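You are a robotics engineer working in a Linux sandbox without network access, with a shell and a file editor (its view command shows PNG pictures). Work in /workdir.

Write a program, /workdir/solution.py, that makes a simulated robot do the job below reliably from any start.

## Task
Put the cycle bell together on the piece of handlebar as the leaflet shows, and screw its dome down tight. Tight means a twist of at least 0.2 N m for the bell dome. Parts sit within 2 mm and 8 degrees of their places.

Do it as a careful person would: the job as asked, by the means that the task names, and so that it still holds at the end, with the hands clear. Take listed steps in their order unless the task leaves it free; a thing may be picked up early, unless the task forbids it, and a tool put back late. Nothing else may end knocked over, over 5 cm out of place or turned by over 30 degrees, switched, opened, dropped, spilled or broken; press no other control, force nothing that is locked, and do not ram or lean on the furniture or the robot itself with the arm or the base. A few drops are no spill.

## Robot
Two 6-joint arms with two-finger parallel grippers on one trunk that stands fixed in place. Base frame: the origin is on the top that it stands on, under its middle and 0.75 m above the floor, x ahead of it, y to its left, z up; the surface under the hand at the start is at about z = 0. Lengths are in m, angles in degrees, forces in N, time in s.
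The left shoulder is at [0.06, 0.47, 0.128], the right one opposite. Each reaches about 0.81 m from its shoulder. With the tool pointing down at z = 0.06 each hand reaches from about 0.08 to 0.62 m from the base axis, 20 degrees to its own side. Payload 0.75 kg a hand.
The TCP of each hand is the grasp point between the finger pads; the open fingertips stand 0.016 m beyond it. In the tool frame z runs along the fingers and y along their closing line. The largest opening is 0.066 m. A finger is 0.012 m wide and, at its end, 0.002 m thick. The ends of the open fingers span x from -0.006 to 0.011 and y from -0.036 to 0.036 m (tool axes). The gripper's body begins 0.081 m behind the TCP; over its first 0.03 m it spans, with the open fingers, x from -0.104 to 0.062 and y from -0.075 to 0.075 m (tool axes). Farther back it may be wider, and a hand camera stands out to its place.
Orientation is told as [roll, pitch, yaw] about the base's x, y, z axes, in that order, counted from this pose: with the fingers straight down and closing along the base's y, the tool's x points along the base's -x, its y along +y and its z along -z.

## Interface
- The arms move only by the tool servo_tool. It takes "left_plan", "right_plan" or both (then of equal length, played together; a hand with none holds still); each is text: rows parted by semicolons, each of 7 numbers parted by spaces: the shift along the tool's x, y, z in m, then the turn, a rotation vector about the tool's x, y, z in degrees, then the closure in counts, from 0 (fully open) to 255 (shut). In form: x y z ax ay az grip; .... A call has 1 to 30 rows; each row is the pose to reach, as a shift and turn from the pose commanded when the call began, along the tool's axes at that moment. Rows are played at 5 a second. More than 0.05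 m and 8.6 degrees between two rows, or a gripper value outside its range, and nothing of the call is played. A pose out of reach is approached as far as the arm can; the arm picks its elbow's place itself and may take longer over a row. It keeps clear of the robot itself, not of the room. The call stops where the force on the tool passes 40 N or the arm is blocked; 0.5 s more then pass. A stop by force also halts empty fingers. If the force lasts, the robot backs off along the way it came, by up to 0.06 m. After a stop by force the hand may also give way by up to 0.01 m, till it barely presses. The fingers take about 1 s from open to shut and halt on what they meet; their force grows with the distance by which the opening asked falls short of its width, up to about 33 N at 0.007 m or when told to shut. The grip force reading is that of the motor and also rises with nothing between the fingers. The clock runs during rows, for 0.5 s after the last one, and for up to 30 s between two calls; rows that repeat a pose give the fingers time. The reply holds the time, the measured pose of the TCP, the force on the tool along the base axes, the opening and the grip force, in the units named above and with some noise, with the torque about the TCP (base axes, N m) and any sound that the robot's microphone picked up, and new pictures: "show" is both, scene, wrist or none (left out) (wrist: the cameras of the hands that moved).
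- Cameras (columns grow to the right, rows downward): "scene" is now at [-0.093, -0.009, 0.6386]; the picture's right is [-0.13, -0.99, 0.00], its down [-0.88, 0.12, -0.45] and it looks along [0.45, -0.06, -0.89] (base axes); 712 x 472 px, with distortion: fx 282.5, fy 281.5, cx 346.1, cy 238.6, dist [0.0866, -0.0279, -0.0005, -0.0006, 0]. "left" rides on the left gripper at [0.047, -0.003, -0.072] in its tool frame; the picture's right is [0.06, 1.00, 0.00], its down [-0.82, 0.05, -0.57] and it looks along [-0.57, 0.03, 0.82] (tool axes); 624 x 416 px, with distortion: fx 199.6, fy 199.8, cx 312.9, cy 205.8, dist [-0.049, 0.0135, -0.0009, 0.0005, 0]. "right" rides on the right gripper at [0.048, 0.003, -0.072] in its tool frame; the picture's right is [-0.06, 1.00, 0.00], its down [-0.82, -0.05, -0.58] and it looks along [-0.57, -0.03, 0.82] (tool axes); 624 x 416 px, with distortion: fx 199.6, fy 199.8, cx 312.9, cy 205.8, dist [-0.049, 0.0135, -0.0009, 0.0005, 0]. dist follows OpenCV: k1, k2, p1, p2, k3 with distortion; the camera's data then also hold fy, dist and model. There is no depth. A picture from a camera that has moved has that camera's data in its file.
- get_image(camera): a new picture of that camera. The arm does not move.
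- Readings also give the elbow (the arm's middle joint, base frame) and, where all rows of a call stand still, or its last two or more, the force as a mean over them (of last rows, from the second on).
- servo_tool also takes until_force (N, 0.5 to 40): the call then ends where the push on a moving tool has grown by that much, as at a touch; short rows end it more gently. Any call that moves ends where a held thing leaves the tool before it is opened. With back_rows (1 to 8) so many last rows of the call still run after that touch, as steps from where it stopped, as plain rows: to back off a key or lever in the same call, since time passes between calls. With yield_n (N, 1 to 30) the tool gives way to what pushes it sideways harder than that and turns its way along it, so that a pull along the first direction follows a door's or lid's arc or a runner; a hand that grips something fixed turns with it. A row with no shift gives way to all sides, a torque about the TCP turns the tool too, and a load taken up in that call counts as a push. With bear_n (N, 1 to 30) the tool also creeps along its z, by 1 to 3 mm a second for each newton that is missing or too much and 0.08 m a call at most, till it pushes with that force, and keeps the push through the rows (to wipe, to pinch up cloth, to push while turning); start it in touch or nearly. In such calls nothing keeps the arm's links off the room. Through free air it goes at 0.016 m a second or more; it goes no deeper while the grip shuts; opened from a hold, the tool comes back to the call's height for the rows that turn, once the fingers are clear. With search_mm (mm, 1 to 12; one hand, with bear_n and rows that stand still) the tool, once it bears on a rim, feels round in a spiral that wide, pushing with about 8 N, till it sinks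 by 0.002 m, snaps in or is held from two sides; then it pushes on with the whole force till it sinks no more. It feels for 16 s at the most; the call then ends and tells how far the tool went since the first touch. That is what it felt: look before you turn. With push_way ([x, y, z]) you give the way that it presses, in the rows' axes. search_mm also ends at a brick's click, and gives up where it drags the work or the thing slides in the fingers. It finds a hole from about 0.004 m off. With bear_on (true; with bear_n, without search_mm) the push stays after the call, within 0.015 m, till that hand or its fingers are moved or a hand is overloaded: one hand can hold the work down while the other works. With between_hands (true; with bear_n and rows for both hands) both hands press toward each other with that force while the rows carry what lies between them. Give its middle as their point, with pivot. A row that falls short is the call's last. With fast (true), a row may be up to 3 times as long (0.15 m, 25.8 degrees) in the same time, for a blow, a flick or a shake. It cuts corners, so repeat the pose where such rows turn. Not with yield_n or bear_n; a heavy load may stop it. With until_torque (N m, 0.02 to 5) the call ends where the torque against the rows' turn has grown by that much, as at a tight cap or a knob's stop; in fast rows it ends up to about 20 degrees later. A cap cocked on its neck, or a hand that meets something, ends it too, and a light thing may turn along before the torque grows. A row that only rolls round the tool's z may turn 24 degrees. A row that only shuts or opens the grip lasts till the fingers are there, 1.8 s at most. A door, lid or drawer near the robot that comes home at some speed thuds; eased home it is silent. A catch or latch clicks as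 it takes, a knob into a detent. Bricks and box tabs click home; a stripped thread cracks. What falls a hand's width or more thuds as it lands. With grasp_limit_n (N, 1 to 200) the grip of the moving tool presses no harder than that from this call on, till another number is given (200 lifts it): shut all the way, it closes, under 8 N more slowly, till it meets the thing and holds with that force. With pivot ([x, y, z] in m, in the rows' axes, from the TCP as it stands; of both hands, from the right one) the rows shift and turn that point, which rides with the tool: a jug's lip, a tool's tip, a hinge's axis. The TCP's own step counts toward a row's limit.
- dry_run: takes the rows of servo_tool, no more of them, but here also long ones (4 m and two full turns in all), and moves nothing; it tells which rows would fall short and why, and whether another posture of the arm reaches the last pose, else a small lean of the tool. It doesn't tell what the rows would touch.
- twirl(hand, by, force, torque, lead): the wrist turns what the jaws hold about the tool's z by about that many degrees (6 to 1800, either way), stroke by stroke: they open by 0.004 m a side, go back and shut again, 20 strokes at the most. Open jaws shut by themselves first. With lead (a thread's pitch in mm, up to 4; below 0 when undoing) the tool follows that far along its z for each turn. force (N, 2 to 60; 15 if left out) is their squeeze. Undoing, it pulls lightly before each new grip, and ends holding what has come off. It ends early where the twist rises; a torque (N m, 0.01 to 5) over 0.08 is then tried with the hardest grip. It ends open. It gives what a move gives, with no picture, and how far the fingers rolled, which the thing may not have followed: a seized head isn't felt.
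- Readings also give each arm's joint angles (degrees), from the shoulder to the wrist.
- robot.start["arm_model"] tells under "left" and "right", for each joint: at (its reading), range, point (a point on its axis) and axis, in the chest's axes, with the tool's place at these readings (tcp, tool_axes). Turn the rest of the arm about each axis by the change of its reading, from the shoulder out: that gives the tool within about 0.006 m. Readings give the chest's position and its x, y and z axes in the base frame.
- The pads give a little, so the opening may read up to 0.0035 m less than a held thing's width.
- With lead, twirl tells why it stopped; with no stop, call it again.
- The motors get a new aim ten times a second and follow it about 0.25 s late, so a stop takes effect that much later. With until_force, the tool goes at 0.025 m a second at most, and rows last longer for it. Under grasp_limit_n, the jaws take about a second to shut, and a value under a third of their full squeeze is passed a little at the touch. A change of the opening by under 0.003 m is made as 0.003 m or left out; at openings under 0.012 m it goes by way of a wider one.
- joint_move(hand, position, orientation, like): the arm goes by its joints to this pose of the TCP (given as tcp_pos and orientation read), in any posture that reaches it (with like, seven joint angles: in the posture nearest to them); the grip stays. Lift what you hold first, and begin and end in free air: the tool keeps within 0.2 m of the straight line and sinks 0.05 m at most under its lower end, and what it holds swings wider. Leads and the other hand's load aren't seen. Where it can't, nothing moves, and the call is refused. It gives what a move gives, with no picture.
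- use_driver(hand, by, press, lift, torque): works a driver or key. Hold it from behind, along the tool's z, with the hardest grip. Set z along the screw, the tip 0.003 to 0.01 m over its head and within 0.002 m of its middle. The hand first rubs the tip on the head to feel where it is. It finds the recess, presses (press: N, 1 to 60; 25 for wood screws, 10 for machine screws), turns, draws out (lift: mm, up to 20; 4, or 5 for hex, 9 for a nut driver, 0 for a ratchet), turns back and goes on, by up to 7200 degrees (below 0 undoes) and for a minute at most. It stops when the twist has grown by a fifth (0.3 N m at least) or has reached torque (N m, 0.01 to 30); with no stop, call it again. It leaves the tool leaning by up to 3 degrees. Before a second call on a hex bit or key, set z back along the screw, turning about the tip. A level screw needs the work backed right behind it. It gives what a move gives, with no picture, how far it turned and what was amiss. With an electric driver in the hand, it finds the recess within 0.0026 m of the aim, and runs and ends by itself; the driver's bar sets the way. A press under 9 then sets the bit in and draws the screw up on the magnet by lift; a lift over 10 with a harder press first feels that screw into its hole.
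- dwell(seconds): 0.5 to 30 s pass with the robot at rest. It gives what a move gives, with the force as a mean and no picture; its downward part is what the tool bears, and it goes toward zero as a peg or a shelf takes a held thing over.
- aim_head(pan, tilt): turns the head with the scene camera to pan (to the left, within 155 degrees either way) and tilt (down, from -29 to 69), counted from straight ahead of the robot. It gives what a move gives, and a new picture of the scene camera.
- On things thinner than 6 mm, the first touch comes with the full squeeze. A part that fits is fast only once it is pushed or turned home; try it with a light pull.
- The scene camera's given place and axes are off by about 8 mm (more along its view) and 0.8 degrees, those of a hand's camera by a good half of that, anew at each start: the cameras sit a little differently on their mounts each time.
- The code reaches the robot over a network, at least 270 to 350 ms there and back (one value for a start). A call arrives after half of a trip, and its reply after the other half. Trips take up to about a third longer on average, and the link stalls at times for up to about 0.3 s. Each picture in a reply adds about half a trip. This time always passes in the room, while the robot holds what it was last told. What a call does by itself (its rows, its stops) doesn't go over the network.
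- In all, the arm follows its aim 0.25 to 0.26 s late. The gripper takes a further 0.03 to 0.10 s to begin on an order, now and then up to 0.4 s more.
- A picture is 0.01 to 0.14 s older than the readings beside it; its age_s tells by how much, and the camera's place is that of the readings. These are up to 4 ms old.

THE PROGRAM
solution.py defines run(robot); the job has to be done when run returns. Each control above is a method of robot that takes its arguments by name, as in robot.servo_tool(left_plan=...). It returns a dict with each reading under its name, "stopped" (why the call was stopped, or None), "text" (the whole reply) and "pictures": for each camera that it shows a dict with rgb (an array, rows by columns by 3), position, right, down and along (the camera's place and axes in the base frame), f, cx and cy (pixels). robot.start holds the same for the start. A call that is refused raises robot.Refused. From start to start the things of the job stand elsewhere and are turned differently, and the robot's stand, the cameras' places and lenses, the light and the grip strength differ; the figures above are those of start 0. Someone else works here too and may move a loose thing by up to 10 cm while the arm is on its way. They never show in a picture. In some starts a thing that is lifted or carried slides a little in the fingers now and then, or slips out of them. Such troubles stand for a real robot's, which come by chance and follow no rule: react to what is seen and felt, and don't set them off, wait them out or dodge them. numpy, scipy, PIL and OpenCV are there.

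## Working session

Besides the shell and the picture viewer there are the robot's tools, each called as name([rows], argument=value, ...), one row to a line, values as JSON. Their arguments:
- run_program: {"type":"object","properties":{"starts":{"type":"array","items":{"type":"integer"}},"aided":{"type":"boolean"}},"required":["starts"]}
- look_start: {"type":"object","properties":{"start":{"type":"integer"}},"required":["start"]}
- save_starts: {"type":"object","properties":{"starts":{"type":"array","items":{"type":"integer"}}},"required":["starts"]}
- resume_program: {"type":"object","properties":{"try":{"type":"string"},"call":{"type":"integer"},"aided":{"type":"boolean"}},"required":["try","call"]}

Start 0 reads:
t: 0.0
left_tcp_pos: [0.355, 0.2218, 0.245]
left_orientation: [0.5, 0.5, 0.0]
left_wrist_force: [0.0, 0.0, 0.3]
left_wrist_torque: [0.02, 0.01, -0.02]
left_width: 0.0659
left_finger_force: 0.0
left_joint angles: [40.1, 5.7, 0.0, 79.7, 0.0, 95.4, 40.0]
left_elbow: [0.1282, 0.4129, 0.421]
right_tcp_pos: [0.3368, -0.1106, 0.2676]
right_orientation: [-0.6, 0.5, 0.1]
right_wrist_force: [-0.4, 0.5, 0.1]
right_wrist_torque: [-0.03, 0.01, 0.03]
right_width: 0.0659
right_finger_force: 0.0
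right_joint angles: [52.4, 22.1, 0.0, 51.7, 0.0, 107.0, 52.3]
right_elbow: [0.163, -0.337, 0.3839]
chest position: [0.0002, -0.0, 0.1281]
chest axes: [[1.0, 0.0004, 0.0], [-0.0004, 1.0, 0.0], [0.0, 0.0, 1.0]]
head pan, tilt: [-7.6, 63.2]
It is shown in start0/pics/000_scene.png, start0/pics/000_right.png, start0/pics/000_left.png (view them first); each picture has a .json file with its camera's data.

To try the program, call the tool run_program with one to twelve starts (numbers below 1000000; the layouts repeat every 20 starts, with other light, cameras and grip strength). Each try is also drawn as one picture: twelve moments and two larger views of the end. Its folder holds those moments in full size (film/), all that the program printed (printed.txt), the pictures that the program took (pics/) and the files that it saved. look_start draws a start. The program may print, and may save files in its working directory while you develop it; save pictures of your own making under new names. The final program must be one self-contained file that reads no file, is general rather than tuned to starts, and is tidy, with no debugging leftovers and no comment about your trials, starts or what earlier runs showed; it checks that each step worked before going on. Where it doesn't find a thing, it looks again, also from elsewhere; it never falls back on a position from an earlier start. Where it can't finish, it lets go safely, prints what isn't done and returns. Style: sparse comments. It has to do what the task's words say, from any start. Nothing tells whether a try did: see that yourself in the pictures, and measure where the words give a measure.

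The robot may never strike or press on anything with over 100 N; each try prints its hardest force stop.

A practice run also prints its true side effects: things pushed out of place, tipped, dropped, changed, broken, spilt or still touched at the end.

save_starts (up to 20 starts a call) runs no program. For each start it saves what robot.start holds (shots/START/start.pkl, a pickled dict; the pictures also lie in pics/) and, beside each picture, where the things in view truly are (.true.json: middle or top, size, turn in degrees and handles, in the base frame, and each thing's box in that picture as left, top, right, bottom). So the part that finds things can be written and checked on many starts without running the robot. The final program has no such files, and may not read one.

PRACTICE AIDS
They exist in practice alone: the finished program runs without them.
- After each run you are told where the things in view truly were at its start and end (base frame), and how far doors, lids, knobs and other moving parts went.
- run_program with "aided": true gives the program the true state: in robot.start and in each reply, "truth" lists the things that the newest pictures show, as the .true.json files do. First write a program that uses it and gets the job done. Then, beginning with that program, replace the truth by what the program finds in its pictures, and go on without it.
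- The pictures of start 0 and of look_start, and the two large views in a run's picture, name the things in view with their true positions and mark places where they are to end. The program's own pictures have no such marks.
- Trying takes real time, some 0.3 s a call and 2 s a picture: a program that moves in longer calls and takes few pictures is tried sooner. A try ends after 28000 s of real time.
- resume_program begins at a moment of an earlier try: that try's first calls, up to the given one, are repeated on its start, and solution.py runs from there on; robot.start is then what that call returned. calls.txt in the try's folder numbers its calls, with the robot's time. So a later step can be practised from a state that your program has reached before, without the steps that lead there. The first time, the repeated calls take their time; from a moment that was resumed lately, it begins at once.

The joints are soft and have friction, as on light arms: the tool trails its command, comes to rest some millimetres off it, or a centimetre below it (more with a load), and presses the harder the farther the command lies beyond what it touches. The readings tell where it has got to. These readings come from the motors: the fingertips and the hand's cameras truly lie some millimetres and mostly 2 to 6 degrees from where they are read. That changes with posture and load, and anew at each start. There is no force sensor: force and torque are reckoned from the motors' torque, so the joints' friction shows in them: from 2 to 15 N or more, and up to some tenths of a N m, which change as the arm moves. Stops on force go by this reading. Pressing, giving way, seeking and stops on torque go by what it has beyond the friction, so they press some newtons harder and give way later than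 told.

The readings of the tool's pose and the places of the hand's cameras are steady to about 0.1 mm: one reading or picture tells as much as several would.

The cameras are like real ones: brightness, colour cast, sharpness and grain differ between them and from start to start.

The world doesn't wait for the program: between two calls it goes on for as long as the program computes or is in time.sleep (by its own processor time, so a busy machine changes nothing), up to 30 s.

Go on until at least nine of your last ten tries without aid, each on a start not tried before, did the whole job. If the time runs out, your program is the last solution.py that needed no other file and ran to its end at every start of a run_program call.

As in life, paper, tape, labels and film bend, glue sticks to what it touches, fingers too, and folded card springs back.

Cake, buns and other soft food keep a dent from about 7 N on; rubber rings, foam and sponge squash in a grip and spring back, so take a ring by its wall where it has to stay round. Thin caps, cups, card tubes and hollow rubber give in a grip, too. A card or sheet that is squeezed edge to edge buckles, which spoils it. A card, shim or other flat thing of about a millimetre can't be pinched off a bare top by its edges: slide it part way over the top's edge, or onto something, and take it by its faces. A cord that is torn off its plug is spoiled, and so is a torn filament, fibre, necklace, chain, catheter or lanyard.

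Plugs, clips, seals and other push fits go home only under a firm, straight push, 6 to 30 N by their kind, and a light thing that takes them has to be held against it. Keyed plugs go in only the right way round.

```bash
cd /workdir; ls -laR . | head -50; cat start0/pics/*.json; nproc; free -g; python3 -V
```

```text
.:
total 16
drwxr-xr-x  4 agent agent 4096 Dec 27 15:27 .
drwxr-xr-x 22 root  root  4096 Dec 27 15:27 ..
drwxr-xr-x  2 agent agent 4096 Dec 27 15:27 pics
drwxr-xr-x  3 agent agent 4096 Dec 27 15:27 start0

./pics:
total 8
drwxr-xr-x 2 agent agent 4096 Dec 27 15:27 .
drwxr-xr-x 4 agent agent 4096 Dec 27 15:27 ..

./start0:
total 12
drwxr-xr-x 3 agent agent 4096 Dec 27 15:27 .
drwxr-xr-x 4 agent agent 4096 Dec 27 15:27 ..
drwxr-xr-x 2 agent agent 4096 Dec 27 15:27 pics

./start0/pics:
total 1208
drwxr-xr-x 2 agent agent   4096 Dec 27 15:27 .
drwxr-xr-x 3 agent agent   4096 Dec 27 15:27 ..
-rw-r--r-- 1 agent agent    274 Jan  1  1970 000_left.json
-rw-r--r-- 1 agent agent 376364 Jan  1  1970 000_left.png
-rw-r--r-- 1 agent agent    278 Jan  1  1970 000_right.json
-rw-r--r-- 1 agent agent 380100 Jan  1  1970 000_right.png
-rw-r--r-- 1 agent agent    279 Jan  1  1970 000_scene.json
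-rw-r--r-- 1 agent agent 455328 Jan  1  1970 000_scene.png
{"position": [0.3091, 0.2187, 0.3169], "right": [-0.0607, 0.9981, 0.0088], "down": [0.822, 0.045, 0.5678], "along": [0.5664, 0.0416, -0.8232], "f": 199.6, "cx": 312.9, "cy": 205.8, "fy": 199.8, "dist": [-0.049, 0.0135, -0.0009, 0.0005, 0], "model": "radial", "age_s": 0.046}{"position": [0.2887, -0.107, 0.3402], "right": [0.0565, 0.9984, -0.0113], "down": [0.8215, -0.0401, 0.5689], "along": [0.5675, -0.0413, -0.8224], "f": 199.6, "cx": 312.9, "cy": 205.8, "fy": 199.8, "dist": [-0.049, 0.0135, -0.0009, 0.0005, 0], "model": "radial", "age_s": 0.042}{"position": [-0.093, -0.009, 0.6386], "right": [-0.1316, -0.9913, 0.0], "down": [-0.8847, 0.1175, -0.4511], "along": [0.4471, -0.0594, -0.8925], "f": 282.5, "cx": 346.1, "cy": 238.6, "fy": 281.5, "dist": [0.0866, -0.0279, -0.0005, -0.0006, 0], "model": "radial", "age_s": 0.045}2
               total        used        free      shared  buff/cache   available
Mem:               3           0           3           0           0           3
Swap:              0           0           0
Python 3.13.15
```

View /workdir/start0/pics/000_scene.png

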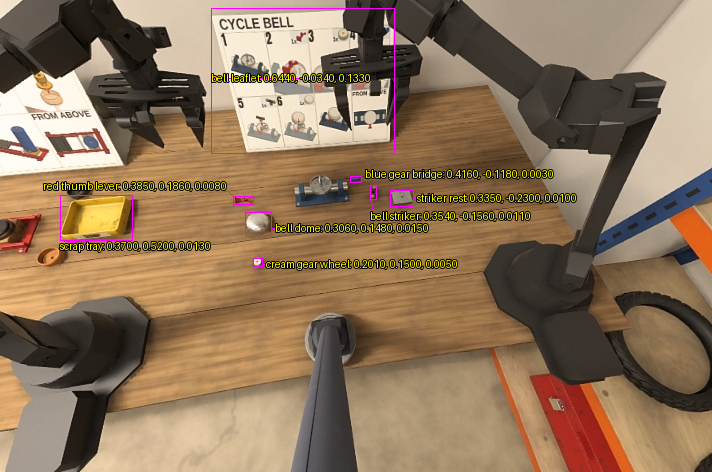

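View /workdir/start0/pics/000_right.png

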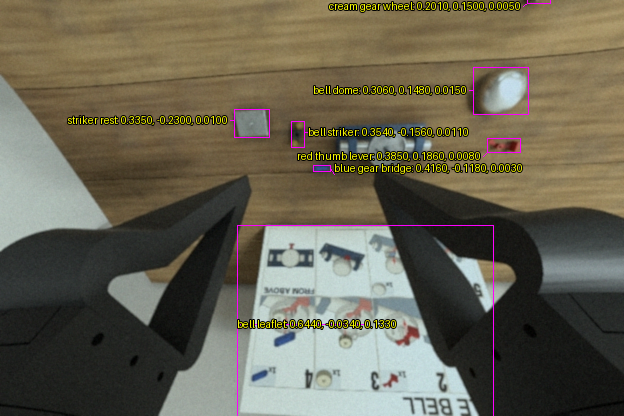

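View /workdir/start0/pics/000_left.png

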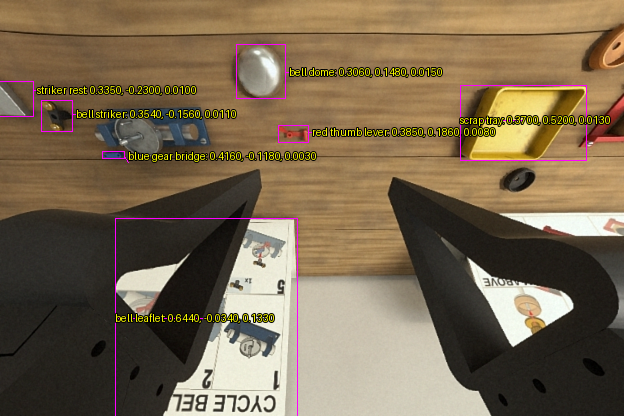

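save_starts(starts=[0,1,2,3,4,5,6,7,8,9,10,11,12,13,14,15,16,17,18,19])

```text
shots/0: start.pkl, pics/000_scene.true.json, pics/000_right.true.json, pics/000_left.true.json
shots/1: start.pkl, pics/000_scene.true.json, pics/000_right.true.json, pics/000_left.true.json
shots/2: start.pkl, pics/000_scene.true.json, pics/000_right.true.json, pics/000_left.true.json
shots/3: start.pkl, pics/000_scene.true.json, pics/000_right.true.json, pics/000_left.true.json
shots/4: start.pkl, pics/000_scene.true.json, pics/000_right.true.json, pics/000_left.true.json
shots/5: start.pkl, pics/000_scene.true.json, pics/000_right.true.json, pics/000_left.true.json
shots/6: start.pkl, pics/000_scene.true.json, pics/000_right.true.json, pics/000_left.true.json
shots/7: start.pkl, pics/000_scene.true.json, pics/000_right.true.json, pics/000_left.true.json
shots/8: start.pkl, pics/000_scene.true.json, pics/000_right.true.json, pics/000_left.true.json
shots/9: start.pkl, pics/000_scene.true.json, pics/000_right.true.json, pics/000_left.true.json
shots/10: start.pkl, pics/000_scene.true.json, pics/000_right.true.json, pics/000_left.true.json
shots/11: start.pkl, pics/000_scene.true.json, pics/000_right.true.json, pics/000_left.true.json
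shots/12: start.pkl, pics/000_scene.true.json, pics/000_right.true.json, pics/000_left.true.json
shots/13: start.pkl, pics/000_scene.true.json, pics/000_right.true.json, pics/000_left.true.json
shots/14: start.pkl, pics/000_scene.true.json, pics/000_right.true.json, pics/000_left.true.json
shots/15: start.pkl, pics/000_scene.true.json, pics/000_right.true.json, pics/000_left.true.json
shots/16: start.pkl, pics/000_scene.true.json, pics/000_right.true.json, pics/000_left.true.json
shots/17: start.pkl, pics/000_scene.true.json, pics/000_right.true.json, pics/000_left.true.json
shots/18: start.pkl, pics/000_scene.true.json, pics/000_right.true.json, pics/000_left.true.json
shots/19: start.pkl, pics/000_scene.true.json, pics/000_right.true.json, pics/000_left.true.json
```

look_start(start=1)

```text
t: 0.0
left_tcp_pos: [0.3096, 0.1732, 0.2707]
left_orientation: [0.5, 0.3, 0.0]
left_wrist_force: [0.0, -0.5, -0.5]
left_wrist_torque: [0.02, 0.04, -0.03]
left_width: 0.0659
left_finger_force: 0.1
left_joint angles: [50.0, 6.8, 0.0, 73.3, 0.0, 100.5, 49.9]
left_elbow: [0.1208, 0.3981, 0.419]
right_tcp_pos: [0.3346, -0.1155, 0.2446]
right_orientation: [-0.4, 0.3, 0.1]
right_wrist_force: [0.2, -0.3, 0.1]
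right_wrist_torque: [0.0, -0.01, -0.03]
right_width: 0.0659
right_finger_force: 0.0
right_joint angles: [52.2, 19.2, 0.0, 60.7, 0.0, 100.6, 52.1]
right_elbow: [0.155, -0.3479, 0.3919]
chest position: [-0.0003, -0.0001, 0.128]
chest axes: [[1.0, 0.0004, 0.0], [-0.0004, 1.0, 0.0], [0.0, 0.0, 1.0]]
head pan, tilt: [11.0, 58.6]
pictures: runs/002_start1/pics/000_scene.png, runs/002_start1/pics/000_right.png, runs/002_start1/pics/000_left.png
```

```bash
cd /workdir; ls shots/0 shots/0/pics; cat shots/0/pics/000_scene.true.json; echo; cat shots/1/pics/000_scene.true.json; python3 -c "
import pickle
d=pickle.load(open('shots/0/start.pkl','rb'))
for k,v in d.items():
    if k=='pictures':
        for c,p in v.items(): print(c,{a:(b if a!='rgb' else b.shape) for a,b in p.items()})
    else: print(k,repr(v))
"; pip list 2>/dev/null
```

```text
shots/0:
pics
start.pkl

shots/0/pics:
000_left.json
000_left.png
000_left.true.json
000_right.json
000_right.png
000_right.true.json
000_scene.json
000_scene.png
000_scene.true.json
{"time_s": 0.0, "things": [{"name": "red thumb lever", "centre": [0.385, 0.186, 0.008], "size": [0.024, 0.044, 0.015], "yaw": -175.0, "tilt": 0, "foot_top_z": [0.0, 0.015], "box": [233, 196, 253, 204]}, {"name": "cream gear wheel", "centre": [0.201, 0.15, 0.005], "size": [0.017, 0.017, 0.01], "yaw": 69.0, "tilt": 0, "foot_top_z": [0.0, 0.01], "box": [253, 258, 262, 266]}, {"name": "blue gear bridge", "centre": [0.416, -0.118, 0.003], "size": [0.031, 0.008, 0.006], "yaw": -88.0, "tilt": 0, "foot_top_z": [0.0, 0.007], "box": [350, 176, 361, 182]}, {"name": "bell striker", "centre": [0.354, -0.156, 0.011], "size": [0.041, 0.011, 0.022], "yaw": -21.0, "tilt": 0, "foot_top_z": [0.0, 0.022], "box": [370, 185, 376, 199]}, {"name": "bell dome", "centre": [0.306, 0.148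, 0.015], "size": [0.059, 0.058, 0.029], "yaw": -46.0, "tilt": 0, "foot_top_z": [0.0, 0.029], "box": [245, 212, 271, 235]}, {"name": "striker rest", "centre": [0.335, -0.23, 0.01], "size": [0.05, 0.04, 0.019], "yaw": -90.0, "tilt": 0, "foot_top_z": [0.0, 0.019], "box": [390, 190, 413, 206]}, {"name": "bell leaflet", "centre": [0.644, -0.034, 0.133], "size": [0.42, 0.193, 0.265], "yaw": -92.0, "tilt": 0, "foot_top_z": [0.0, 0.265], "box": [211, 8, 394, 153]}, {"name": "scrap tray", "centre": [0.37, 0.52, 0.013], "size": [0.12, 0.1, 0.026], "yaw": -90.0, "tilt": 0, "foot_top_z": [0.0, 0.026], "box": [60, 195, 132, 240]}]}
{"time_s": 0.0, "things": [{"name": "red thumb lever", "centre": [0.506, -0.05, 0.008], "size": [0.024, 0.044, 0.015], "yaw": 2.0, "tilt": 0, "foot_top_z": [0.0, 0.015], "box": [402, 178, 419, 187]}, {"name": "cream gear wheel", "centre": [0.32, 0.238, 0.005], "size": [0.017, 0.017, 0.01], "yaw": 69.0, "tilt": 0, "foot_top_z": [0.0, 0.01], "box": [290, 217, 298, 224]}, {"name": "blue gear bridge", "centre": [0.446, 0.026, 0.003], "size": [0.031, 0.008, 0.006], "yaw": -48.0, "tilt": 0, "foot_top_z": [0.0, 0.007], "box": [376, 191, 386, 196]}, {"name": "bell striker", "centre": [0.495, 0.073, 0.011], "size": [0.041, 0.011, 0.022], "yaw": 44.0, "tilt": 0, "foot_top_z": [0.0, 0.022], "box": [361, 170, 371, 182]}, {"name": "bell dome", "centre": [0.277, -0.063, 0.015], "size": [0.059, 0.058, 0.029], "yaw": -24.0, "tilt": 0, "foot_top_z": [0.0, 0.029], "box": [397, 239, 422, 264]}, {"name": "striker rest", "centre": [0.335, -0.18, 0.01], "size": [0.05, 0.04, 0.019], "yaw": -90.0, "tilt": 0, "foot_top_z": [0.0, 0.019], "box": [448, 230, 471, 247]}, {"name": "bell leaflet", "centre": [0.646, 0.118, 0.133], "size": [0.42, 0.193, 0.265], "yaw": -91.0, "tilt": 0, "foot_top_z":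 [0.0, 0.265], "box": [283, 31, 456, 173]}]}stopped None
text 't: 0.0\nleft_tcp_pos: [0.355, 0.2218, 0.245]\nleft_orientation: [0.5, 0.5, 0.0]\nleft_wrist_force: [0.0, 0.0, 0.3]\nleft_wrist_torque: [0.02, 0.01, -0.02]\nleft_width: 0.0659\nleft_finger_force: 0.0\nleft_joint angles: [40.1, 5.7, 0.0, 79.7, 0.0, 95.4, 40.0]\nleft_elbow: [0.1282, 0.4129, 0.421]\nright_tcp_pos: [0.3368, -0.1106, 0.2676]\nright_orientation: [-0.6, 0.5, 0.1]\nright_wrist_force: [-0.4, 0.5, 0.1]\nright_wrist_torque: [-0.03, 0.01, 0.03]\nright_width: 0.0659\nright_finger_force: 0.0\nright_joint angles: [52.4, 22.1, 0.0, 51.7, 0.0, 107.0, 52.3]\nright_elbow: [0.163, -0.337, 0.3839]\nchest position: [0.0002, -0.0, 0.1281]\nchest axes: [[1.0, 0.0004, 0.0], [-0.0004, 1.0, 0.0], [0.0, 0.0, 1.0]]\nhead pan, tilt: [-7.6, 63.2]'
t 0.0
left_tcp_pos [0.355, 0.2218, 0.245]
left_orientation [0.5, 0.5, 0.0]
left_wrist_force [0.0, 0.0, 0.3]
left_wrist_torque [0.02, 0.01, -0.02]
left_width 0.0659
left_finger_force 0.0
left_joint angles [40.1, 5.7, 0.0, 79.7, 0.0, 95.4, 40.0]
left_elbow [0.1282, 0.4129, 0.421]
right_tcp_pos [0.3368, -0.1106, 0.2676]
right_orientation [-0.6, 0.5, 0.1]
right_wrist_force [-0.4, 0.5, 0.1]
right_wrist_torque [-0.03, 0.01, 0.03]
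right_width 0.0659
right_finger_force 0.0
right_joint angles [52.4, 22.1, 0.0, 51.7, 0.0, 107.0, 52.3]
right_elbow [0.163, -0.337, 0.3839]
chest position [0.0002, -0.0, 0.1281]
chest axes [[1.0, 0.0004, 0.0], [-0.0004, 1.0, 0.0], [0.0, 0.0, 1.0]]
head pan, tilt [-7.6, 63.2]
scene {'position': array([-0.093 , -0.009 ,  0.6386]), 'right': array([-0.1316, -0.9913,  0.    ]), 'down': array([-0.8847,  0.1175, -0.4511]), 'along': array([ 0.4471, -0.0594, -0.8925]), 'f': 282.5, 'cx': 346.1, 'cy': 238.6, 'fy': 281.5, 'dist': array([ 0.0866, -0.0279, -0.0005, -0.0006,  0.    ]), 'model': 'radial', 'age_s': 0.045, 'rgb': (472, 712, 3)}
right {'position': array([ 0.2887, -0.107 ,  0.3402]), 'right': array([ 0.0565,  0.9984, -0.0113]), 'down': array([ 0.8215, -0.0401,  0.5689]), 'along': array([ 0.5675, -0.0413, -0.8224]), 'f': 199.6, 'cx': 312.9, 'cy': 205.8, 'fy': 199.8, 'dist': array([-0.049 ,  0.0135, -0.0009,  0.0005,  0.    ]), 'model': 'radial', 'age_s': 0.042, 'rgb': (416, 624, 3)}
left {'position': array([0.3091, 0.2187, 0.3169]), 'right': array([-0.0607,  0.9981,  0.0088]), 'down': array([0.822 , 0.045 , 0.5678]), 'along': array([ 0.5664,  0.0416, -0.8232]), 'f': 199.6, 'cx': 312.9, 'cy': 205.8, 'fy': 199.8, 'dist': array([-0.049 ,  0.0135, -0.0009,  0.0005,  0.    ]), 'model': 'radial', 'age_s': 0.046, 'rgb': (416, 624, 3)}
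arm_model {'left': {'at': [40.1, 5.72, 0.0, 79.69, -0.01, 95.35, 39.99], 'range': [[-175.0, 175.0], [-104.0, 70.0], [0.0, 0.0], [2.0, 178.0], [-175.0, 175.0], [-105.0, 126.0], [-175.0, 175.0]], 'point': [[0.06, 0.47, -0.048], [0.06, 0.47, 0.0], [0.06, 0.47, 0.0], [0.1282, 0.4126, 0.2926], [0.2807, 0.2842, 0.3086], [0.3569, 0.22, 0.3167], [0.3559, 0.2209, 0.2119]], 'axis': [[0.0, 0.0, -1.0], [0.6441, 0.7649, 0.0], [0.0, 0.0, 0.0], [0.6441, 0.7649, 0.0], [-0.7624, 0.6421, -0.0801], [0.6441, 0.7649, 0.0001], [0.01, -0.0086, 0.9999]], 'slides': [False, False, False, False, False, False, False], 'tcp': [0.355, 0.2217, 0.1169], 'tool_axes': [[-1.0, 0.001, 0.0092], [0.0011, 1.0, 0.0086], [-0.0092, 0.0086, -0.9999]]}, 'right': {'at': [52.39, 22.1, 0.0, 51.71, 0.03, 106.97, 52.27], 'range': [[-175.0, 175.0], [-104.0, 70.0], [0.0, 0.0], [2.0, 178.0], [-175.0, 175.0], [-105.0, 126.0], [-175.0, 175.0]], 'point': [[0.06, -0.47, -0.048], [0.06, -0.47, 0.0], [0.06, -0.47, 0.0], [0.1626, -0.3369, 0.2556], [0.2798, -0.1847, 0.3114], [0.3384, -0.1087, 0.3392], [0.3375, -0.1098, 0.2345]], 'axis': [[0.0, 0.0, 1.0], [-0.7921, 0.6103, 0.0], [0.0, 0.0, 0.0], [-0.7921, 0.6103, 0.0], [0.5861, 0.7607, 0.2788], [-0.7922, 0.6102, 0.0005], [-0.0087, -0.0104, -0.9999]], 'slides': [False, False, False, False, False, False, False], 'tcp': [0.3367, -0.1107, 0.1395], 'tool_axes': [[-1.0, -0.0013, 0.0079], [-0.0014, 0.9999, -0.0104], [-0.0079, -0.0104, -0.9999]]}}
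```

View /workdir/runs/002_start1/pics/000_scene.png

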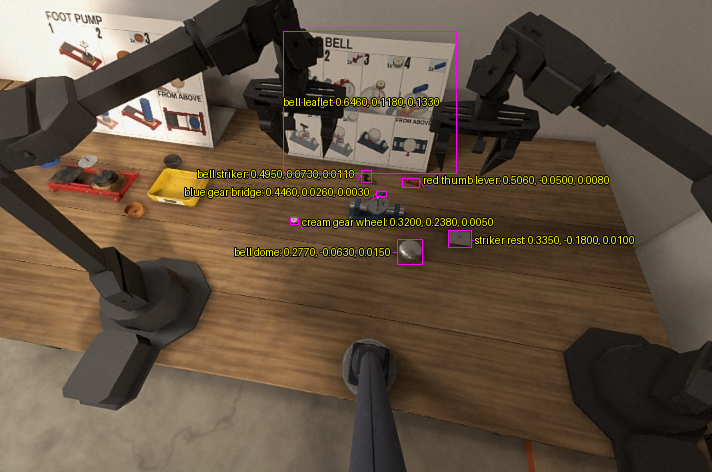

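```bash
cd /workdir; python3 -c "
import json,pickle
for s in range(20):
    T={}
    for c in ['scene','left','right']:
        for t in json.load(open(f'shots/{s}/pics/000_{c}.true.json'))['things']: T[t['name']]=t
    d=pickle.load(open(f'shots/{s}/start.pkl','rb'))
    print(s, d['left_tcp_pos'],d['right_tcp_pos'],d['head pan, tilt'],d['pictures']['scene']['position'],d['pictures']['scene']['f'],d['pictures']['left']['f'],d['pictures']['left']['rgb'].shape, d['chest position'])
    for n,t in T.items(): print('    ',n,t['centre'],t['size'],t['yaw'],t['tilt'], {k:v for k,v in t.items() if k not in ('name','centre','size','yaw','tilt','box','foot_top_z')})
"
python3 -c "
import cv2,numpy as np,scipy
print(cv2.__version__,np.__version__,scipy.__version__)
ims=[cv2.imread(f'/workdir/shots/{s}/pics/000_scene.png') for s in range(20)]
for k in range(0,20,6):
    g=ims[k:k+6]
    while len(g)<6: g.append(g[0]*0)
    cv2.imwrite(f'/tmp/m{k}.png',np.vstack([np.hstack(g[i:i+2]) for i in (0,2,4)]))
"; which gcc g++ cc; python3 -c "import torch" ; python3 -c "import mujoco"; python3 -c "import matplotlib"; python3 -c "import sklearn"; python3 -c "import numba"
```

```text
0 [0.355, 0.2218, 0.245] [0.3368, -0.1106, 0.2676] [-7.6, 63.2] [-0.093  -0.009   0.6386] 282.5 199.6 (416, 624, 3) [0.0002, -0.0, 0.1281]
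     red thumb lever [0.385, 0.186, 0.008] [0.024, 0.044, 0.015] -175.0 0 {}
     cream gear wheel [0.201, 0.15, 0.005] [0.017, 0.017, 0.01] 69.0 0 {}
     blue gear bridge [0.416, -0.118, 0.003] [0.031, 0.008, 0.006] -88.0 0 {}
     bell striker [0.354, -0.156, 0.011] [0.041, 0.011, 0.022] -21.0 0 {}
     bell dome [0.306, 0.148, 0.015] [0.059, 0.058, 0.029] -46.0 0 {}
     striker rest [0.335, -0.23, 0.01] [0.05, 0.04, 0.019] -90.0 0 {}
     bell leaflet [0.644, -0.034, 0.133] [0.42, 0.193, 0.265] -92.0 0 {}
     scrap tray [0.37, 0.52, 0.013] [0.12, 0.1, 0.026] -90.0 0 {}
1 [0.3096, 0.1732, 0.2707] [0.3346, -0.1155, 0.2446] [11.0, 58.6] [-0.0877  0.014   0.6442] 293.1 199.6 (416, 624, 3) [-0.0003, -0.0001, 0.128]
     red thumb lever [0.506, -0.05, 0.008] [0.024, 0.044, 0.015] 2.0 0 {}
     cream gear wheel [0.32, 0.238, 0.005] [0.017, 0.017, 0.01] 69.0 0 {}
     blue gear bridge [0.446, 0.026, 0.003] [0.031, 0.008, 0.006] -48.0 0 {}
     bell striker [0.495, 0.073, 0.011] [0.041, 0.011, 0.022] 44.0 0 {}
     bell dome [0.277, -0.063, 0.015] [0.059, 0.058, 0.029] -24.0 0 {}
     striker rest [0.335, -0.18, 0.01] [0.05, 0.04, 0.019] -90.0 0 {}
     bell leaflet [0.646, 0.118, 0.133] [0.42, 0.193, 0.265] -91.0 0 {}
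2 [0.3178, 0.1575, 0.2688] [0.3378, -0.1055, 0.2435] [-4.1, 58.8] [-0.0867 -0.0053  0.644 ] 321.2 199.6 (416, 624, 3) [-0.0002, 0.0001, 0.1279]
     red thumb lever [0.184, 0.078, 0.008] [0.024, 0.044, 0.015] 133.0 0 {}
     cream gear wheel [0.404, 0.088, 0.005] [0.017, 0.017, 0.01] -111.0 0 {}
     blue gear bridge [0.253, -0.1, 0.003] [0.031, 0.008, 0.006] -110.0 0 {}
     bell striker [0.344, 0.172, 0.011] [0.041, 0.011, 0.022] 21.0 0 {}
     bell dome [0.331, -0.267, 0.015] [0.059, 0.058, 0.029] 38.0 0 {}
     striker rest [0.285, -0.18, 0.01] [0.05, 0.04, 0.019] -90.0 0 {}
     bell leaflet [0.531, 0.069, 0.133] [0.42, 0.193, 0.265] -91.0 0 {}
3 [0.329, 0.1325, 0.2447] [0.3087, -0.1745, 0.2995] [3.9, 59.0] [-0.087   0.005   0.6437] 278.7 199.6 (416, 624, 3) [0.0, -0.0, 0.1279]
     red thumb lever [0.26, 0.124, 0.008] [0.024, 0.044, 0.015] -165.0 0 {}
     cream gear wheel [0.311, 0.085, 0.005] [0.017, 0.017, 0.01] -25.0 0 {}
     blue gear bridge [0.193, -0.028, 0.003] [0.031, 0.008, 0.006] -32.0 0 {}
     bell striker [0.213, -0.149, 0.011] [0.041, 0.011, 0.022] -153.0 0 {}
     bell dome [0.123, -0.173, 0.015] [0.059, 0.058, 0.029] 127.0 0 {}
     striker rest [0.235, -0.23, 0.01] [0.05, 0.04, 0.019] -90.0 0 {}
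     bell leaflet [0.52, -0.078, 0.133] [0.42, 0.193, 0.265] -89.0 0 {}
4 [0.3269, 0.1375, 0.2455] [0.3365, -0.1111, 0.2441] [-12.2, 61.5] [-0.0917 -0.0148  0.6406] 341.0 199.6 (416, 624, 3) [0.0, 0.0, 0.128]
     red thumb lever [0.274, 0.089, 0.008] [0.024, 0.044, 0.015] 63.0 0 {}
     cream gear wheel [0.481, -0.018, 0.005] [0.017, 0.017, 0.01] 26.0 0 {}
     blue gear bridge [0.441, -0.083, 0.003] [0.031, 0.008, 0.006] -78.0 0 {}
     bell striker [0.485, 0.083, 0.011] [0.041, 0.011, 0.022] 27.0 0 {}
     bell dome [0.214, -0.071, 0.015] [0.059, 0.058, 0.029] 37.0 0 {}
     striker rest [0.335, -0.18, 0.01] [0.05, 0.04, 0.019] -90.0 0 {}
     bell leaflet [0.644, 0.005, 0.133] [0.42, 0.193, 0.265] -90.0 0 {}
5 [0.3027, 0.1849, 0.245] [0.3341, -0.1172, 0.2445] [19.1, 67.0] [-0.1012  0.0203  0.6343] 337.1 199.6 (416, 624, 3) [-0.0, -0.0, 0.1281]
     red thumb lever [0.407, 0.059, 0.008] [0.024, 0.044, 0.015] -5.0 0 {}
     cream gear wheel [0.24, 0.069, 0.005] [0.017, 0.017, 0.01] -100.0 0 {}
     blue gear bridge [0.362, -0.057, 0.003] [0.031, 0.008, 0.006] -71.0 0 {}
     bell striker [0.423, -0.075, 0.011] [0.041, 0.011, 0.022] -3.0 0 {}
     bell dome [0.134, 0.086, 0.015] [0.059, 0.058, 0.029] -131.0 0 {}
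     striker rest [0.285, -0.18, 0.01] [0.05, 0.04, 0.019] -90.0 0 {}
     bell leaflet [0.566, -0.061, 0.133] [0.42, 0.193, 0.265] -91.0 0 {}
     scrap tray [0.32, 0.57, 0.013] [0.12, 0.1, 0.026] -90.0 0 {}
6 [0.2895, 0.0216, 0.2438] [0.3143, -0.3239, 0.2465] [-11.9, 58.2] [-0.0873 -0.0154  0.6449] 271.0 199.6 (416, 624, 3) [-0.0001, 0.0, 0.1279]
     red thumb lever [0.358, -0.091, 0.008] [0.024, 0.044, 0.015] -4.0 0 {}
     cream gear wheel [0.149, 0.075, 0.005] [0.017, 0.017, 0.01] -156.0 0 {}
     blue gear bridge [0.358, -0.215, 0.003] [0.031, 0.008, 0.006] -75.0 0 {}
     bell striker [0.087, -0.058, 0.011] [0.041, 0.011, 0.022] -83.0 0 {}
     bell dome [0.347, -0.306, 0.015] [0.059, 0.058, 0.029] -140.0 0 {}
     striker rest [0.235, -0.28, 0.01] [0.05, 0.04, 0.019] -90.0 0 {}
     bell leaflet [0.533, -0.051, 0.133] [0.42, 0.193, 0.265] -87.0 0 {}
7 [0.3174, 0.1567, 0.245] [0.3166, -0.1599, 0.2449] [13.6, 57.6] [-0.0867  0.0177  0.6446] 327.6 199.6 (416, 624, 3) [-0.0001, 0.0001, 0.1277]
     red thumb lever [0.449, 0.249, 0.008] [0.024, 0.044, 0.015] -163.0 0 {}
     cream gear wheel [0.256, 0.14, 0.005] [0.017, 0.017, 0.01] 74.0 0 {}
     blue gear bridge [0.462, -0.124, 0.003] [0.031, 0.008, 0.006] -80.0 0 {}
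     bell striker [0.391, -0.257, 0.011] [0.041, 0.011, 0.022] -129.0 0 {}
     bell dome [0.276, -0.029, 0.015] [0.059, 0.058, 0.029] -173.0 0 {}
     striker rest [0.335, -0.18, 0.01] [0.05, 0.04, 0.019] -90.0 0 {}
     bell leaflet [0.629, -0.027, 0.133] [0.42, 0.193, 0.265] -93.0 0 {}
8 [0.3144, 0.164, 0.2445] [0.2771, -0.0876, 0.2758] [30.0, 59.9] [-0.0977  0.0361  0.6426] 325.6 199.6 (416, 624, 3) [0.0001, -0.0, 0.128]
     red thumb lever [0.258, 0.02, 0.008] [0.024, 0.044, 0.015] 115.0 0 {}
     cream gear wheel [0.475, -0.019, 0.005] [0.017, 0.017, 0.01] -16.0 0 {}
     blue gear bridge [0.324, 0.011, 0.003] [0.031, 0.008, 0.006] -93.0 0 {}
     bell striker [0.477, 0.025, 0.011] [0.041, 0.011, 0.022] -151.0 0 {}
     bell dome [0.385, 0.163, 0.015] [0.059, 0.058, 0.029] -40.0 0 {}
     striker rest [0.335, -0.18, 0.01] [0.05, 0.04, 0.019] -90.0 0 {}
     bell leaflet [0.637, -0.006, 0.133] [0.42, 0.193, 0.265] -88.0 0 {}
9 [0.2756, 0.0908, 0.276] [0.3241, -0.1435, 0.2444] [-20.9, 54.7] [-0.0867 -0.0279  0.6495] 341.8 199.6 (416, 624, 3) [0.0001, 0.0001, 0.1281]
     red thumb lever [0.452, 0.127, 0.008] [0.024, 0.044, 0.015] 49.0 0 {}
     cream gear wheel [0.464, -0.07, 0.005] [0.017, 0.017, 0.01] -43.0 0 {}
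     blue gear bridge [0.338, -0.165, 0.003] [0.031, 0.008, 0.006] -62.0 0 {}
     bell striker [0.276, 0.014, 0.011] [0.041, 0.011, 0.022] -61.0 0 {}
     bell dome [0.216, -0.076, 0.015] [0.059, 0.058, 0.029] 40.0 0 {}
     striker rest [0.335, -0.23, 0.01] [0.05, 0.04, 0.019] -90.0 0 {}
     bell leaflet [0.639, -0.02, 0.133] [0.42, 0.193, 0.265] -90.0 0 {}
10 [0.3478, 0.068, 0.2438] [0.4038, -0.3299, 0.2458] [-20.9, 67.3] [-0.1021 -0.0221  0.634 ] 267.6 199.6 (416, 624, 3) [0.0003, -0.0, 0.1279]
     red thumb lever [0.188, -0.147, 0.008] [0.024, 0.044, 0.015] 41.0 0 {}
     cream gear wheel [0.275, 0.183, 0.005] [0.017, 0.017, 0.01] -119.0 0 {}
     blue gear bridge [0.242, -0.107, 0.003] [0.031, 0.008, 0.006] -71.0 0 {}
     bell striker [0.284, -0.038, 0.011] [0.041, 0.011, 0.022] 38.0 0 {}
     bell dome [0.015, -0.151, 0.015] [0.059, 0.058, 0.029] 100.0 0 {}
     bell leaflet [0.449, -0.011, 0.133] [0.42, 0.193, 0.265] -90.0 0 {}
     striker rest [0.185, -0.23, 0.01] [0.05, 0.04, 0.019] -90.0 0 {}
11 [0.3869, 0.359, 0.2462] [0.2878, -0.0333, 0.2438] [9.9, 66.5] [-0.0977  0.0108  0.6344] 277.6 199.6 (416, 624, 3) [-0.0002, -0.0, 0.128]
     red thumb lever [0.261, 0.229, 0.008] [0.024, 0.044, 0.015] -62.0 0 {}
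     cream gear wheel [0.211, -0.118, 0.005] [0.017, 0.017, 0.01] 39.0 0 {}
     blue gear bridge [0.285, -0.017, 0.003] [0.031, 0.008, 0.006] -107.0 0 {}
     bell striker [0.172, 0.095, 0.011] [0.041, 0.011, 0.022] 82.0 0 {}
     bell dome [0.021, 0.147, 0.015] [0.059, 0.058, 0.029] 39.0 0 {}
     bell leaflet [0.463, 0.069, 0.133] [0.42, 0.193, 0.265] -94.0 0 {}
     striker rest [0.185, -0.18, 0.01] [0.05, 0.04, 0.019] -90.0 0 {}
     scrap tray [0.22, 0.57, 0.013] [0.12, 0.1, 0.026] -90.0 0 {}
     cracked seal [0.315, 0.64, 0.007] [0.045, 0.045, 0.014] -90.0 0 {}
     pump leaflet [0.488, 0.76, 0.133] [0.42, 0.193, 0.265] -90.0 0 {}
12 [0.2784, 0.0813, 0.2882] [0.3016, -0.186, 0.2458] [-4.0, 49.8] [-0.0762 -0.0059  0.6565] 325.5 199.6 (416, 624, 3) [0.0001, -0.0001, 0.128]
     red thumb lever [0.215, -0.029, 0.008] [0.024, 0.044, 0.015] 91.0 0 {}
     cream gear wheel [0.39, -0.005, 0.005] [0.017, 0.017, 0.01] 101.0 0 {}
     blue gear bridge [0.267, -0.139, 0.003] [0.031, 0.008, 0.006] -63.0 0 {}
     bell striker [0.395, -0.084, 0.011] [0.041, 0.011, 0.022] -66.0 0 {}
     bell dome [0.402, 0.09, 0.015] [0.059, 0.058, 0.029] -25.0 0 {}
     striker rest [0.285, -0.23, 0.01] [0.05, 0.04, 0.019] -90.0 0 {}
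     bell leaflet [0.589, -0.02, 0.133] [0.42, 0.193, 0.265] -90.0 0 {}
13 [0.3134, 0.1659, 0.2447] [0.3213, -0.1493, 0.2449] [-6.1, 60.6] [-0.0893 -0.0075  0.6417] 290.5 199.6 (416, 624, 3) [-0.0, -0.0, 0.1279]
     red thumb lever [0.159, 0.106, 0.008] [0.024, 0.044, 0.015] 138.0 0 {}
     cream gear wheel [0.444, -0.174, 0.005] [0.017, 0.017, 0.01] 77.0 0 {}
     blue gear bridge [0.389, 0.03, 0.003] [0.031, 0.008, 0.006] -108.0 0 {}
     bell striker [0.417, 0.165, 0.011] [0.041, 0.011, 0.022] -159.0 0 {}
     bell dome [0.255, -0.043, 0.015] [0.059, 0.058, 0.029] 49.0 0 {}
     striker rest [0.285, -0.18, 0.01] [0.05, 0.04, 0.019] -90.0 0 {}
     bell leaflet [0.591, 0.036, 0.133] [0.42, 0.193, 0.265] -88.0 0 {}
14 [0.3342, 0.1187, 0.2444] [0.3014, -0.1852, 0.2453] [-0.4, 60.9] [-8.920e-02 -5.000e-04  6.414e-01] 344.3 199.6 (416, 624, 3) [-0.0, -0.0002, 0.1281]
     red thumb lever [0.208, 0.094, 0.008] [0.024, 0.044, 0.015] 70.0 0 {}
     cream gear wheel [0.259, -0.054, 0.005] [0.017, 0.017, 0.01] -124.0 0 {}
     blue gear bridge [0.365, -0.125, 0.003] [0.031, 0.008, 0.006] -66.0 0 {}
     bell striker [0.277, 0.08, 0.011] [0.041, 0.011, 0.022] -120.0 0 {}
     bell dome [0.438, -0.051, 0.015] [0.059, 0.058, 0.029] -29.0 0 {}
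     striker rest [0.285, -0.28, 0.01] [0.05, 0.04, 0.019] -90.0 0 {}
     bell leaflet [0.589, -0.07, 0.133] [0.42, 0.193, 0.265] -90.0 0 {}
     scrap tray [0.32, 0.47, 0.013] [0.12, 0.1, 0.026] -90.0 0 {}
15 [0.2879, 0.2074, 0.2801] [0.3379, -0.1066, 0.2438] [9.3, 59.3] [-0.0882  0.0118  0.6433] 284.6 199.6 (416, 624, 3) [-0.0, 0.0001, 0.1278]
     red thumb lever [0.197, 0.239, 0.008] [0.024, 0.044, 0.015] 91.0 0 {}
     cream gear wheel [0.376, 0.108, 0.005] [0.017, 0.017, 0.01] -125.0 0 {}
     blue gear bridge [0.302, -0.082, 0.003] [0.031, 0.008, 0.006] -53.0 0 {}
     bell striker [0.237, -0.066, 0.011] [0.041, 0.011, 0.022] -18.0 0 {}
     bell dome [0.205, 0.065, 0.015] [0.059, 0.058, 0.029] -12.0 0 {}
     striker rest [0.285, -0.18, 0.01] [0.05, 0.04, 0.019] -90.0 0 {}
     bell leaflet [0.529, 0.094, 0.133] [0.42, 0.193, 0.265] -89.0 0 {}
16 [0.2896, 0.0229, 0.2443] [0.3072, -0.2847, 0.3169] [-11.8, 60.9] [-0.0907 -0.0145  0.6414] 318.5 199.6 (416, 624, 3) [0.0001, 0.0, 0.128]
     red thumb lever [0.506, -0.072, 0.008] [0.024, 0.044, 0.015] -60.0 0 {}
     cream gear wheel [0.369, 0.156, 0.005] [0.017, 0.017, 0.01] -79.0 0 {}
     blue gear bridge [0.3, -0.229, 0.003] [0.031, 0.008, 0.006] -44.0 0 {}
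     bell striker [0.168, -0.172, 0.011] [0.041, 0.011, 0.022] 10.0 0 {}
     bell dome [0.143, -0.06, 0.015] [0.059, 0.058, 0.029] 23.0 0 {}
     striker rest [0.335, -0.33, 0.01] [0.05, 0.04, 0.019] -90.0 0 {}
     bell leaflet [0.649, -0.205, 0.133] [0.42, 0.193, 0.265] -90.0 0 {}
17 [0.3247, 0.1427, 0.2448] [0.3344, -0.1166, 0.2442] [-5.2, 65.5] [-0.0958 -0.0059  0.636 ] 314.4 199.6 (416, 624, 3) [-0.0001, 0.0, 0.1279]
     red thumb lever [0.295, 0.053, 0.008] [0.024, 0.044, 0.015] 45.0 0 {}
     cream gear wheel [0.402, 0.064, 0.005] [0.017, 0.017, 0.01] -6.0 0 {}
     blue gear bridge [0.38, -0.158, 0.003] [0.031, 0.008, 0.006] -61.0 0 {}
     bell striker [0.31, 0.123, 0.011] [0.041, 0.011, 0.022] -73.0 0 {}
     bell dome [0.265, -0.042, 0.015] [0.059, 0.058, 0.029] 156.0 0 {}
     striker rest [0.335, -0.23, 0.01] [0.05, 0.04, 0.019] -90.0 0 {}
     bell leaflet [0.595, -0.141, 0.133] [0.42, 0.193, 0.265] -102.0 0 {}
     scrap tray [0.37, 0.52, 0.013] [0.12, 0.1, 0.026] -90.0 0 {}
18 [0.2846, 0.0597, 0.2888] [0.343, -0.2402, 0.2453] [-34.3, 63.3] [-0.1043 -0.0381  0.6385] 288.5 199.6 (416, 624, 3) [-0.0, 0.0001, 0.128]
     red thumb lever [0.346, -0.049, 0.008] [0.024, 0.044, 0.015] 93.0 0 {}
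     cream gear wheel [0.237, -0.126, 0.005] [0.017, 0.017, 0.01] 178.0 0 {}
     blue gear bridge [0.214, -0.076, 0.003] [0.031, 0.008, 0.006] -42.0 0 {}
     bell striker [0.166, 0.066, 0.011] [0.041, 0.011, 0.022] 144.0 0 {}
     bell dome [0.092, -0.154, 0.015] [0.059, 0.058, 0.029] 158.0 0 {}
     striker rest [0.235, -0.18, 0.01] [0.05, 0.04, 0.019] -90.0 0 {}
     bell leaflet [0.499, 0.048, 0.133] [0.42, 0.193, 0.265] -95.0 0 {}
19 [0.3416, 0.2414, 0.2458] [0.2889, -0.0281, 0.2431] [-2.2, 63.6] [-0.093  -0.0026  0.6381] 351.8 199.6 (416, 624, 3) [-0.0001, 0.0001, 0.1279]
     red thumb lever [0.316, 0.211, 0.008] [0.024, 0.044, 0.015] -61.0 0 {}
     cream gear wheel [0.063, 0.082, 0.005] [0.017, 0.017, 0.01] -28.0 0 {}
     blue gear bridge [0.217, -0.094, 0.003] [0.031, 0.008, 0.006] -45.0 0 {}
     bell striker [0.37, -0.141, 0.011] [0.041, 0.011, 0.022] 34.0 0 {}
     bell dome [0.164, 0.213, 0.015] [0.059, 0.058, 0.029] 149.0 0 {}
     bell leaflet [0.467, 0.108, 0.133] [0.42, 0.193, 0.265] -91.0 0 {}
     striker rest [0.185, -0.18, 0.01] [0.05, 0.04, 0.019] -90.0 0 {}
     scrap tray [0.22, 0.57, 0.013] [0.12, 0.1, 0.026] -90.0 0 {}
4.12.0 2.3.5 1.16.1which: no gcc in (/usr/local/sbin:/usr/local/bin:/usr/sbin:/usr/bin:/sbin:/bin)
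which: no g++ in (/usr/local/sbin:/usr/local/bin:/usr/sbin:/usr/bin:/sbin:/bin)
which: no cc in (/usr/local/sbin:/usr/local/bin:/usr/sbin:/usr/bin:/sbin:/bin)
Traceback (most recent call last):
  File "<string>", line 1, in <module>
    import torch
ModuleNotFoundError: No module named 'torch'
Traceback (most recent call last):
  File "<string>", line 1, in <module>
    import matplotlib
ModuleNotFoundError: No module named 'matplotlib'
Traceback (most recent call last):
  File "<string>", line 1, in <module>
    import sklearn
ModuleNotFoundError: No module named 'sklearn'
Traceback (most recent call last):
  File "<string>", line 1, in <module>
    import numba
ModuleNotFoundError: No module named 'numba'
```

View /tmp/m0.png

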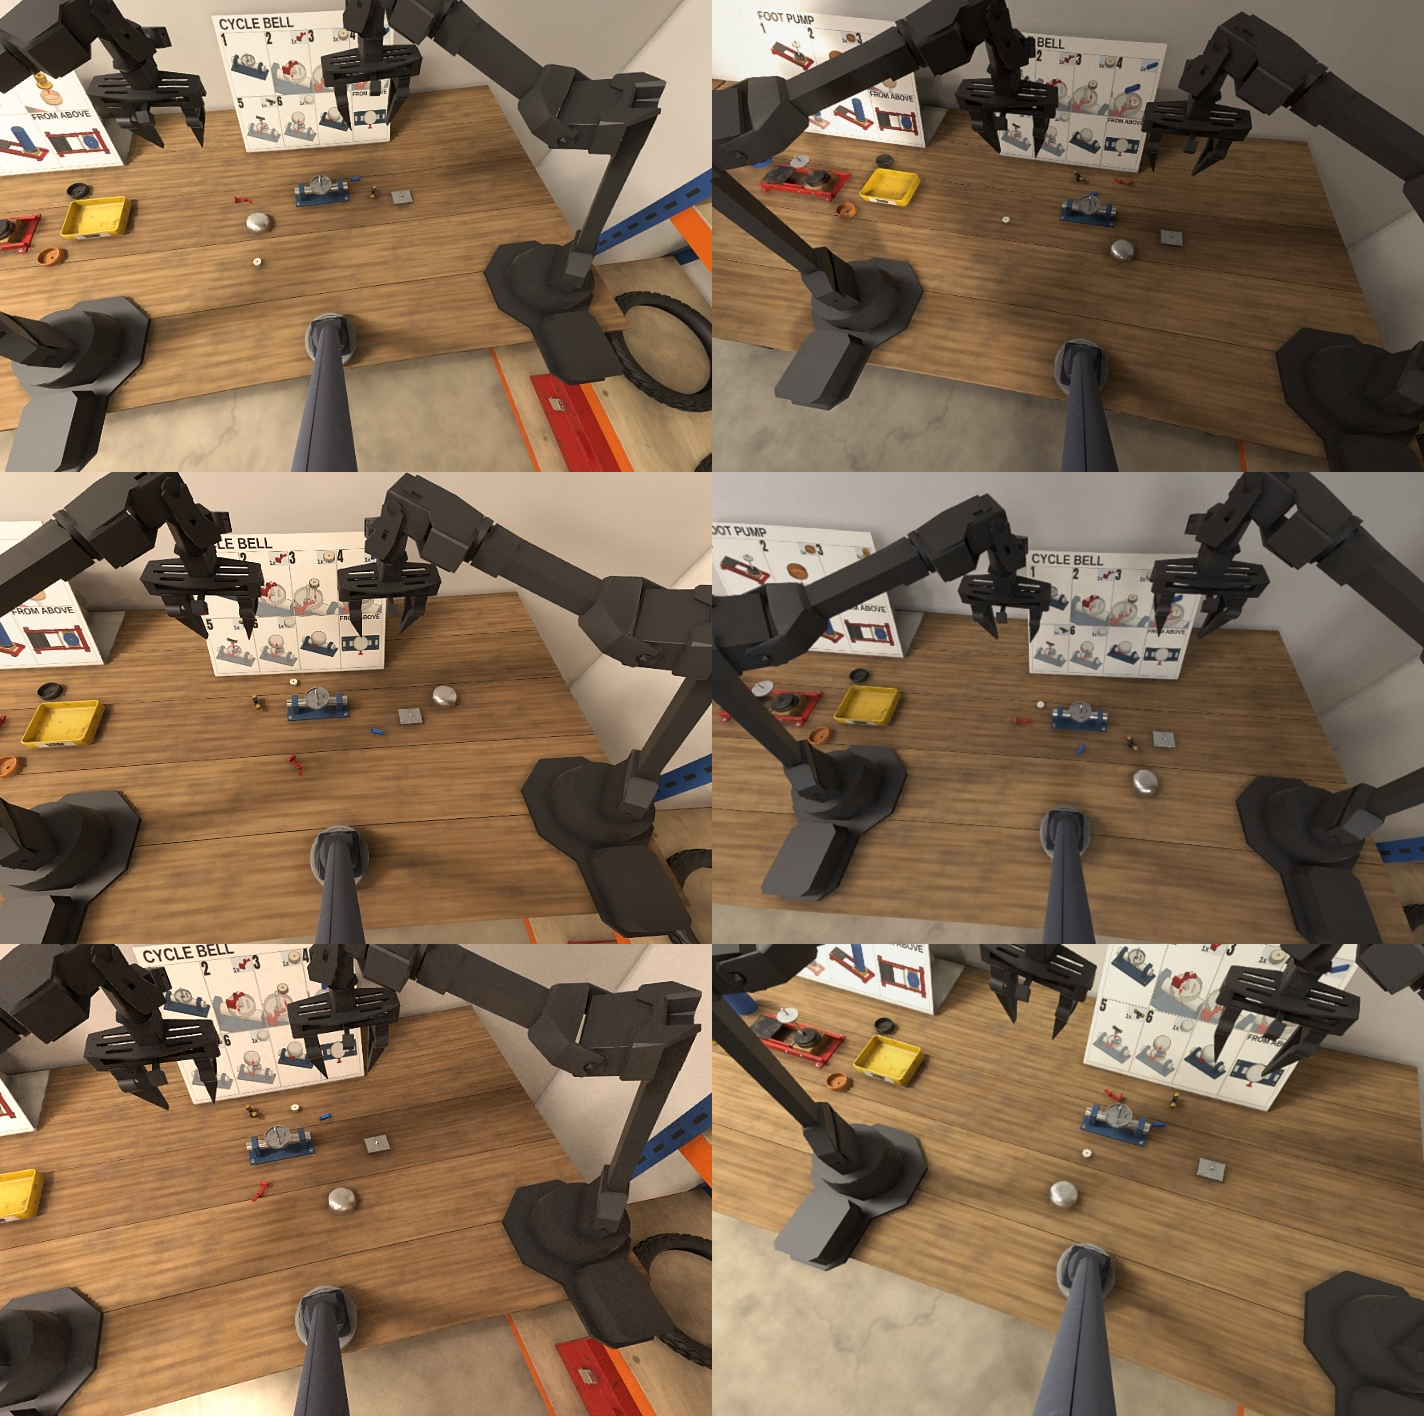

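```bash
mkdir -p /workdir/dev; cd /workdir; cat > dev/lib0.py <<'EOF'
import numpy as np, cv2, pickle, json
from scipy.spatial.transform import Rotation as Rot
R0=np.diag([-1.,1.,-1.])
def RPY(r,p,y): return Rot.from_euler('xyz',[r,p,y],degrees=True).as_matrix()@R0
def rpy(R): return Rot.from_matrix(R@R0.T).as_euler('xyz',degrees=True)
class Bot:
    def __init__(s,robot):
        s.r=robot; s.last=robot.start; s.grip={'left':0,'right':0}; s.log=[]
        s.cmd={h:s.pose(h) for h in('left','right')}
    def pose(s,h):
        return np.array(s.last[h+'_tcp_pos']),RPY(*s.last[h+'_orientation'])
    def call(s,name,**k):
        r=getattr(s.r,name)(**k); s.last={**s.last,**r}; s.log.append((name,k,r)); return r
    def move(s,h,p,R,grip=None,show='none',step=0.03,hold=0,**k):
        p0,Rc=s.cmd[h]
        if grip is not None: s.grip[h]=grip
        d=Rc.T@(np.array(p)-p0); rv=Rot.from_matrix(Rc.T@R).as_rotvec(degrees=True)
        n=int(max(1,np.ceil(np.linalg.norm(d)/step),np.ceil(np.linalg.norm(rv)/8)))
        rows=[' '.join('%.5f'%v for v in [*(d*min(1,i/n)),*(rv*min(1,i/n))])+' %d'%s.grip[h] for i in range(1,n+1+hold)]
        r=s.call('servo_tool',**{h+'_plan':';'.join(rows)},show=show,**k)
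        s.cmd[h]=(np.array(p,float),R)
        q,Q=s.pose(h)
        print(h,'cmd',np.round(p,4),np.round(rpy(R),1),'err mm',np.round((q-p)*1000,1),'deg',np.round(Rot.from_matrix(Q@R.T).as_rotvec(degrees=True),1),'F',r[h+'_wrist_force'],'w',r[h+'_width'],r['stopped'],'t',r['t'])
        return r
    def save(s,n='log.pkl'): pickle.dump((s.r.start,s.log),open(n,'wb'))
EOF
cat dev/lib0.py > solution.py; cat >> solution.py <<'EOF'
def run(robot):
    b=Bot(robot)
    print(robot.start.get('truth'))
    b.move('left',[0.3,0.33,0.25],RPY(0,0,0))
    for y in (0.11,0.01,-0.08,-0.18):
        r=b.move('right',[0.56,y,0.235],RPY(0,-50,0),show='wrist')
    for y in (-0.18,-0.08,0.01,0.11):
        r=b.move('right',[0.51,y,0.135],RPY(0,-50,0),show='wrist')
    print(r['text'])
    b.move('right',[0.36,-0.04,0.16],RPY(0,0,0),show='both')
    b.move('right',[0.36,-0.04,0.11],RPY(0,0,0),show='wrist')
    b.move('right',[0.33,-0.04,0.10],RPY(0,30,0),show='wrist')
    b.move('right',[0.33,-0.35,0.2],RPY(0,0,0),show='scene')
    b.save()
EOF
```

```text
(no output)
```

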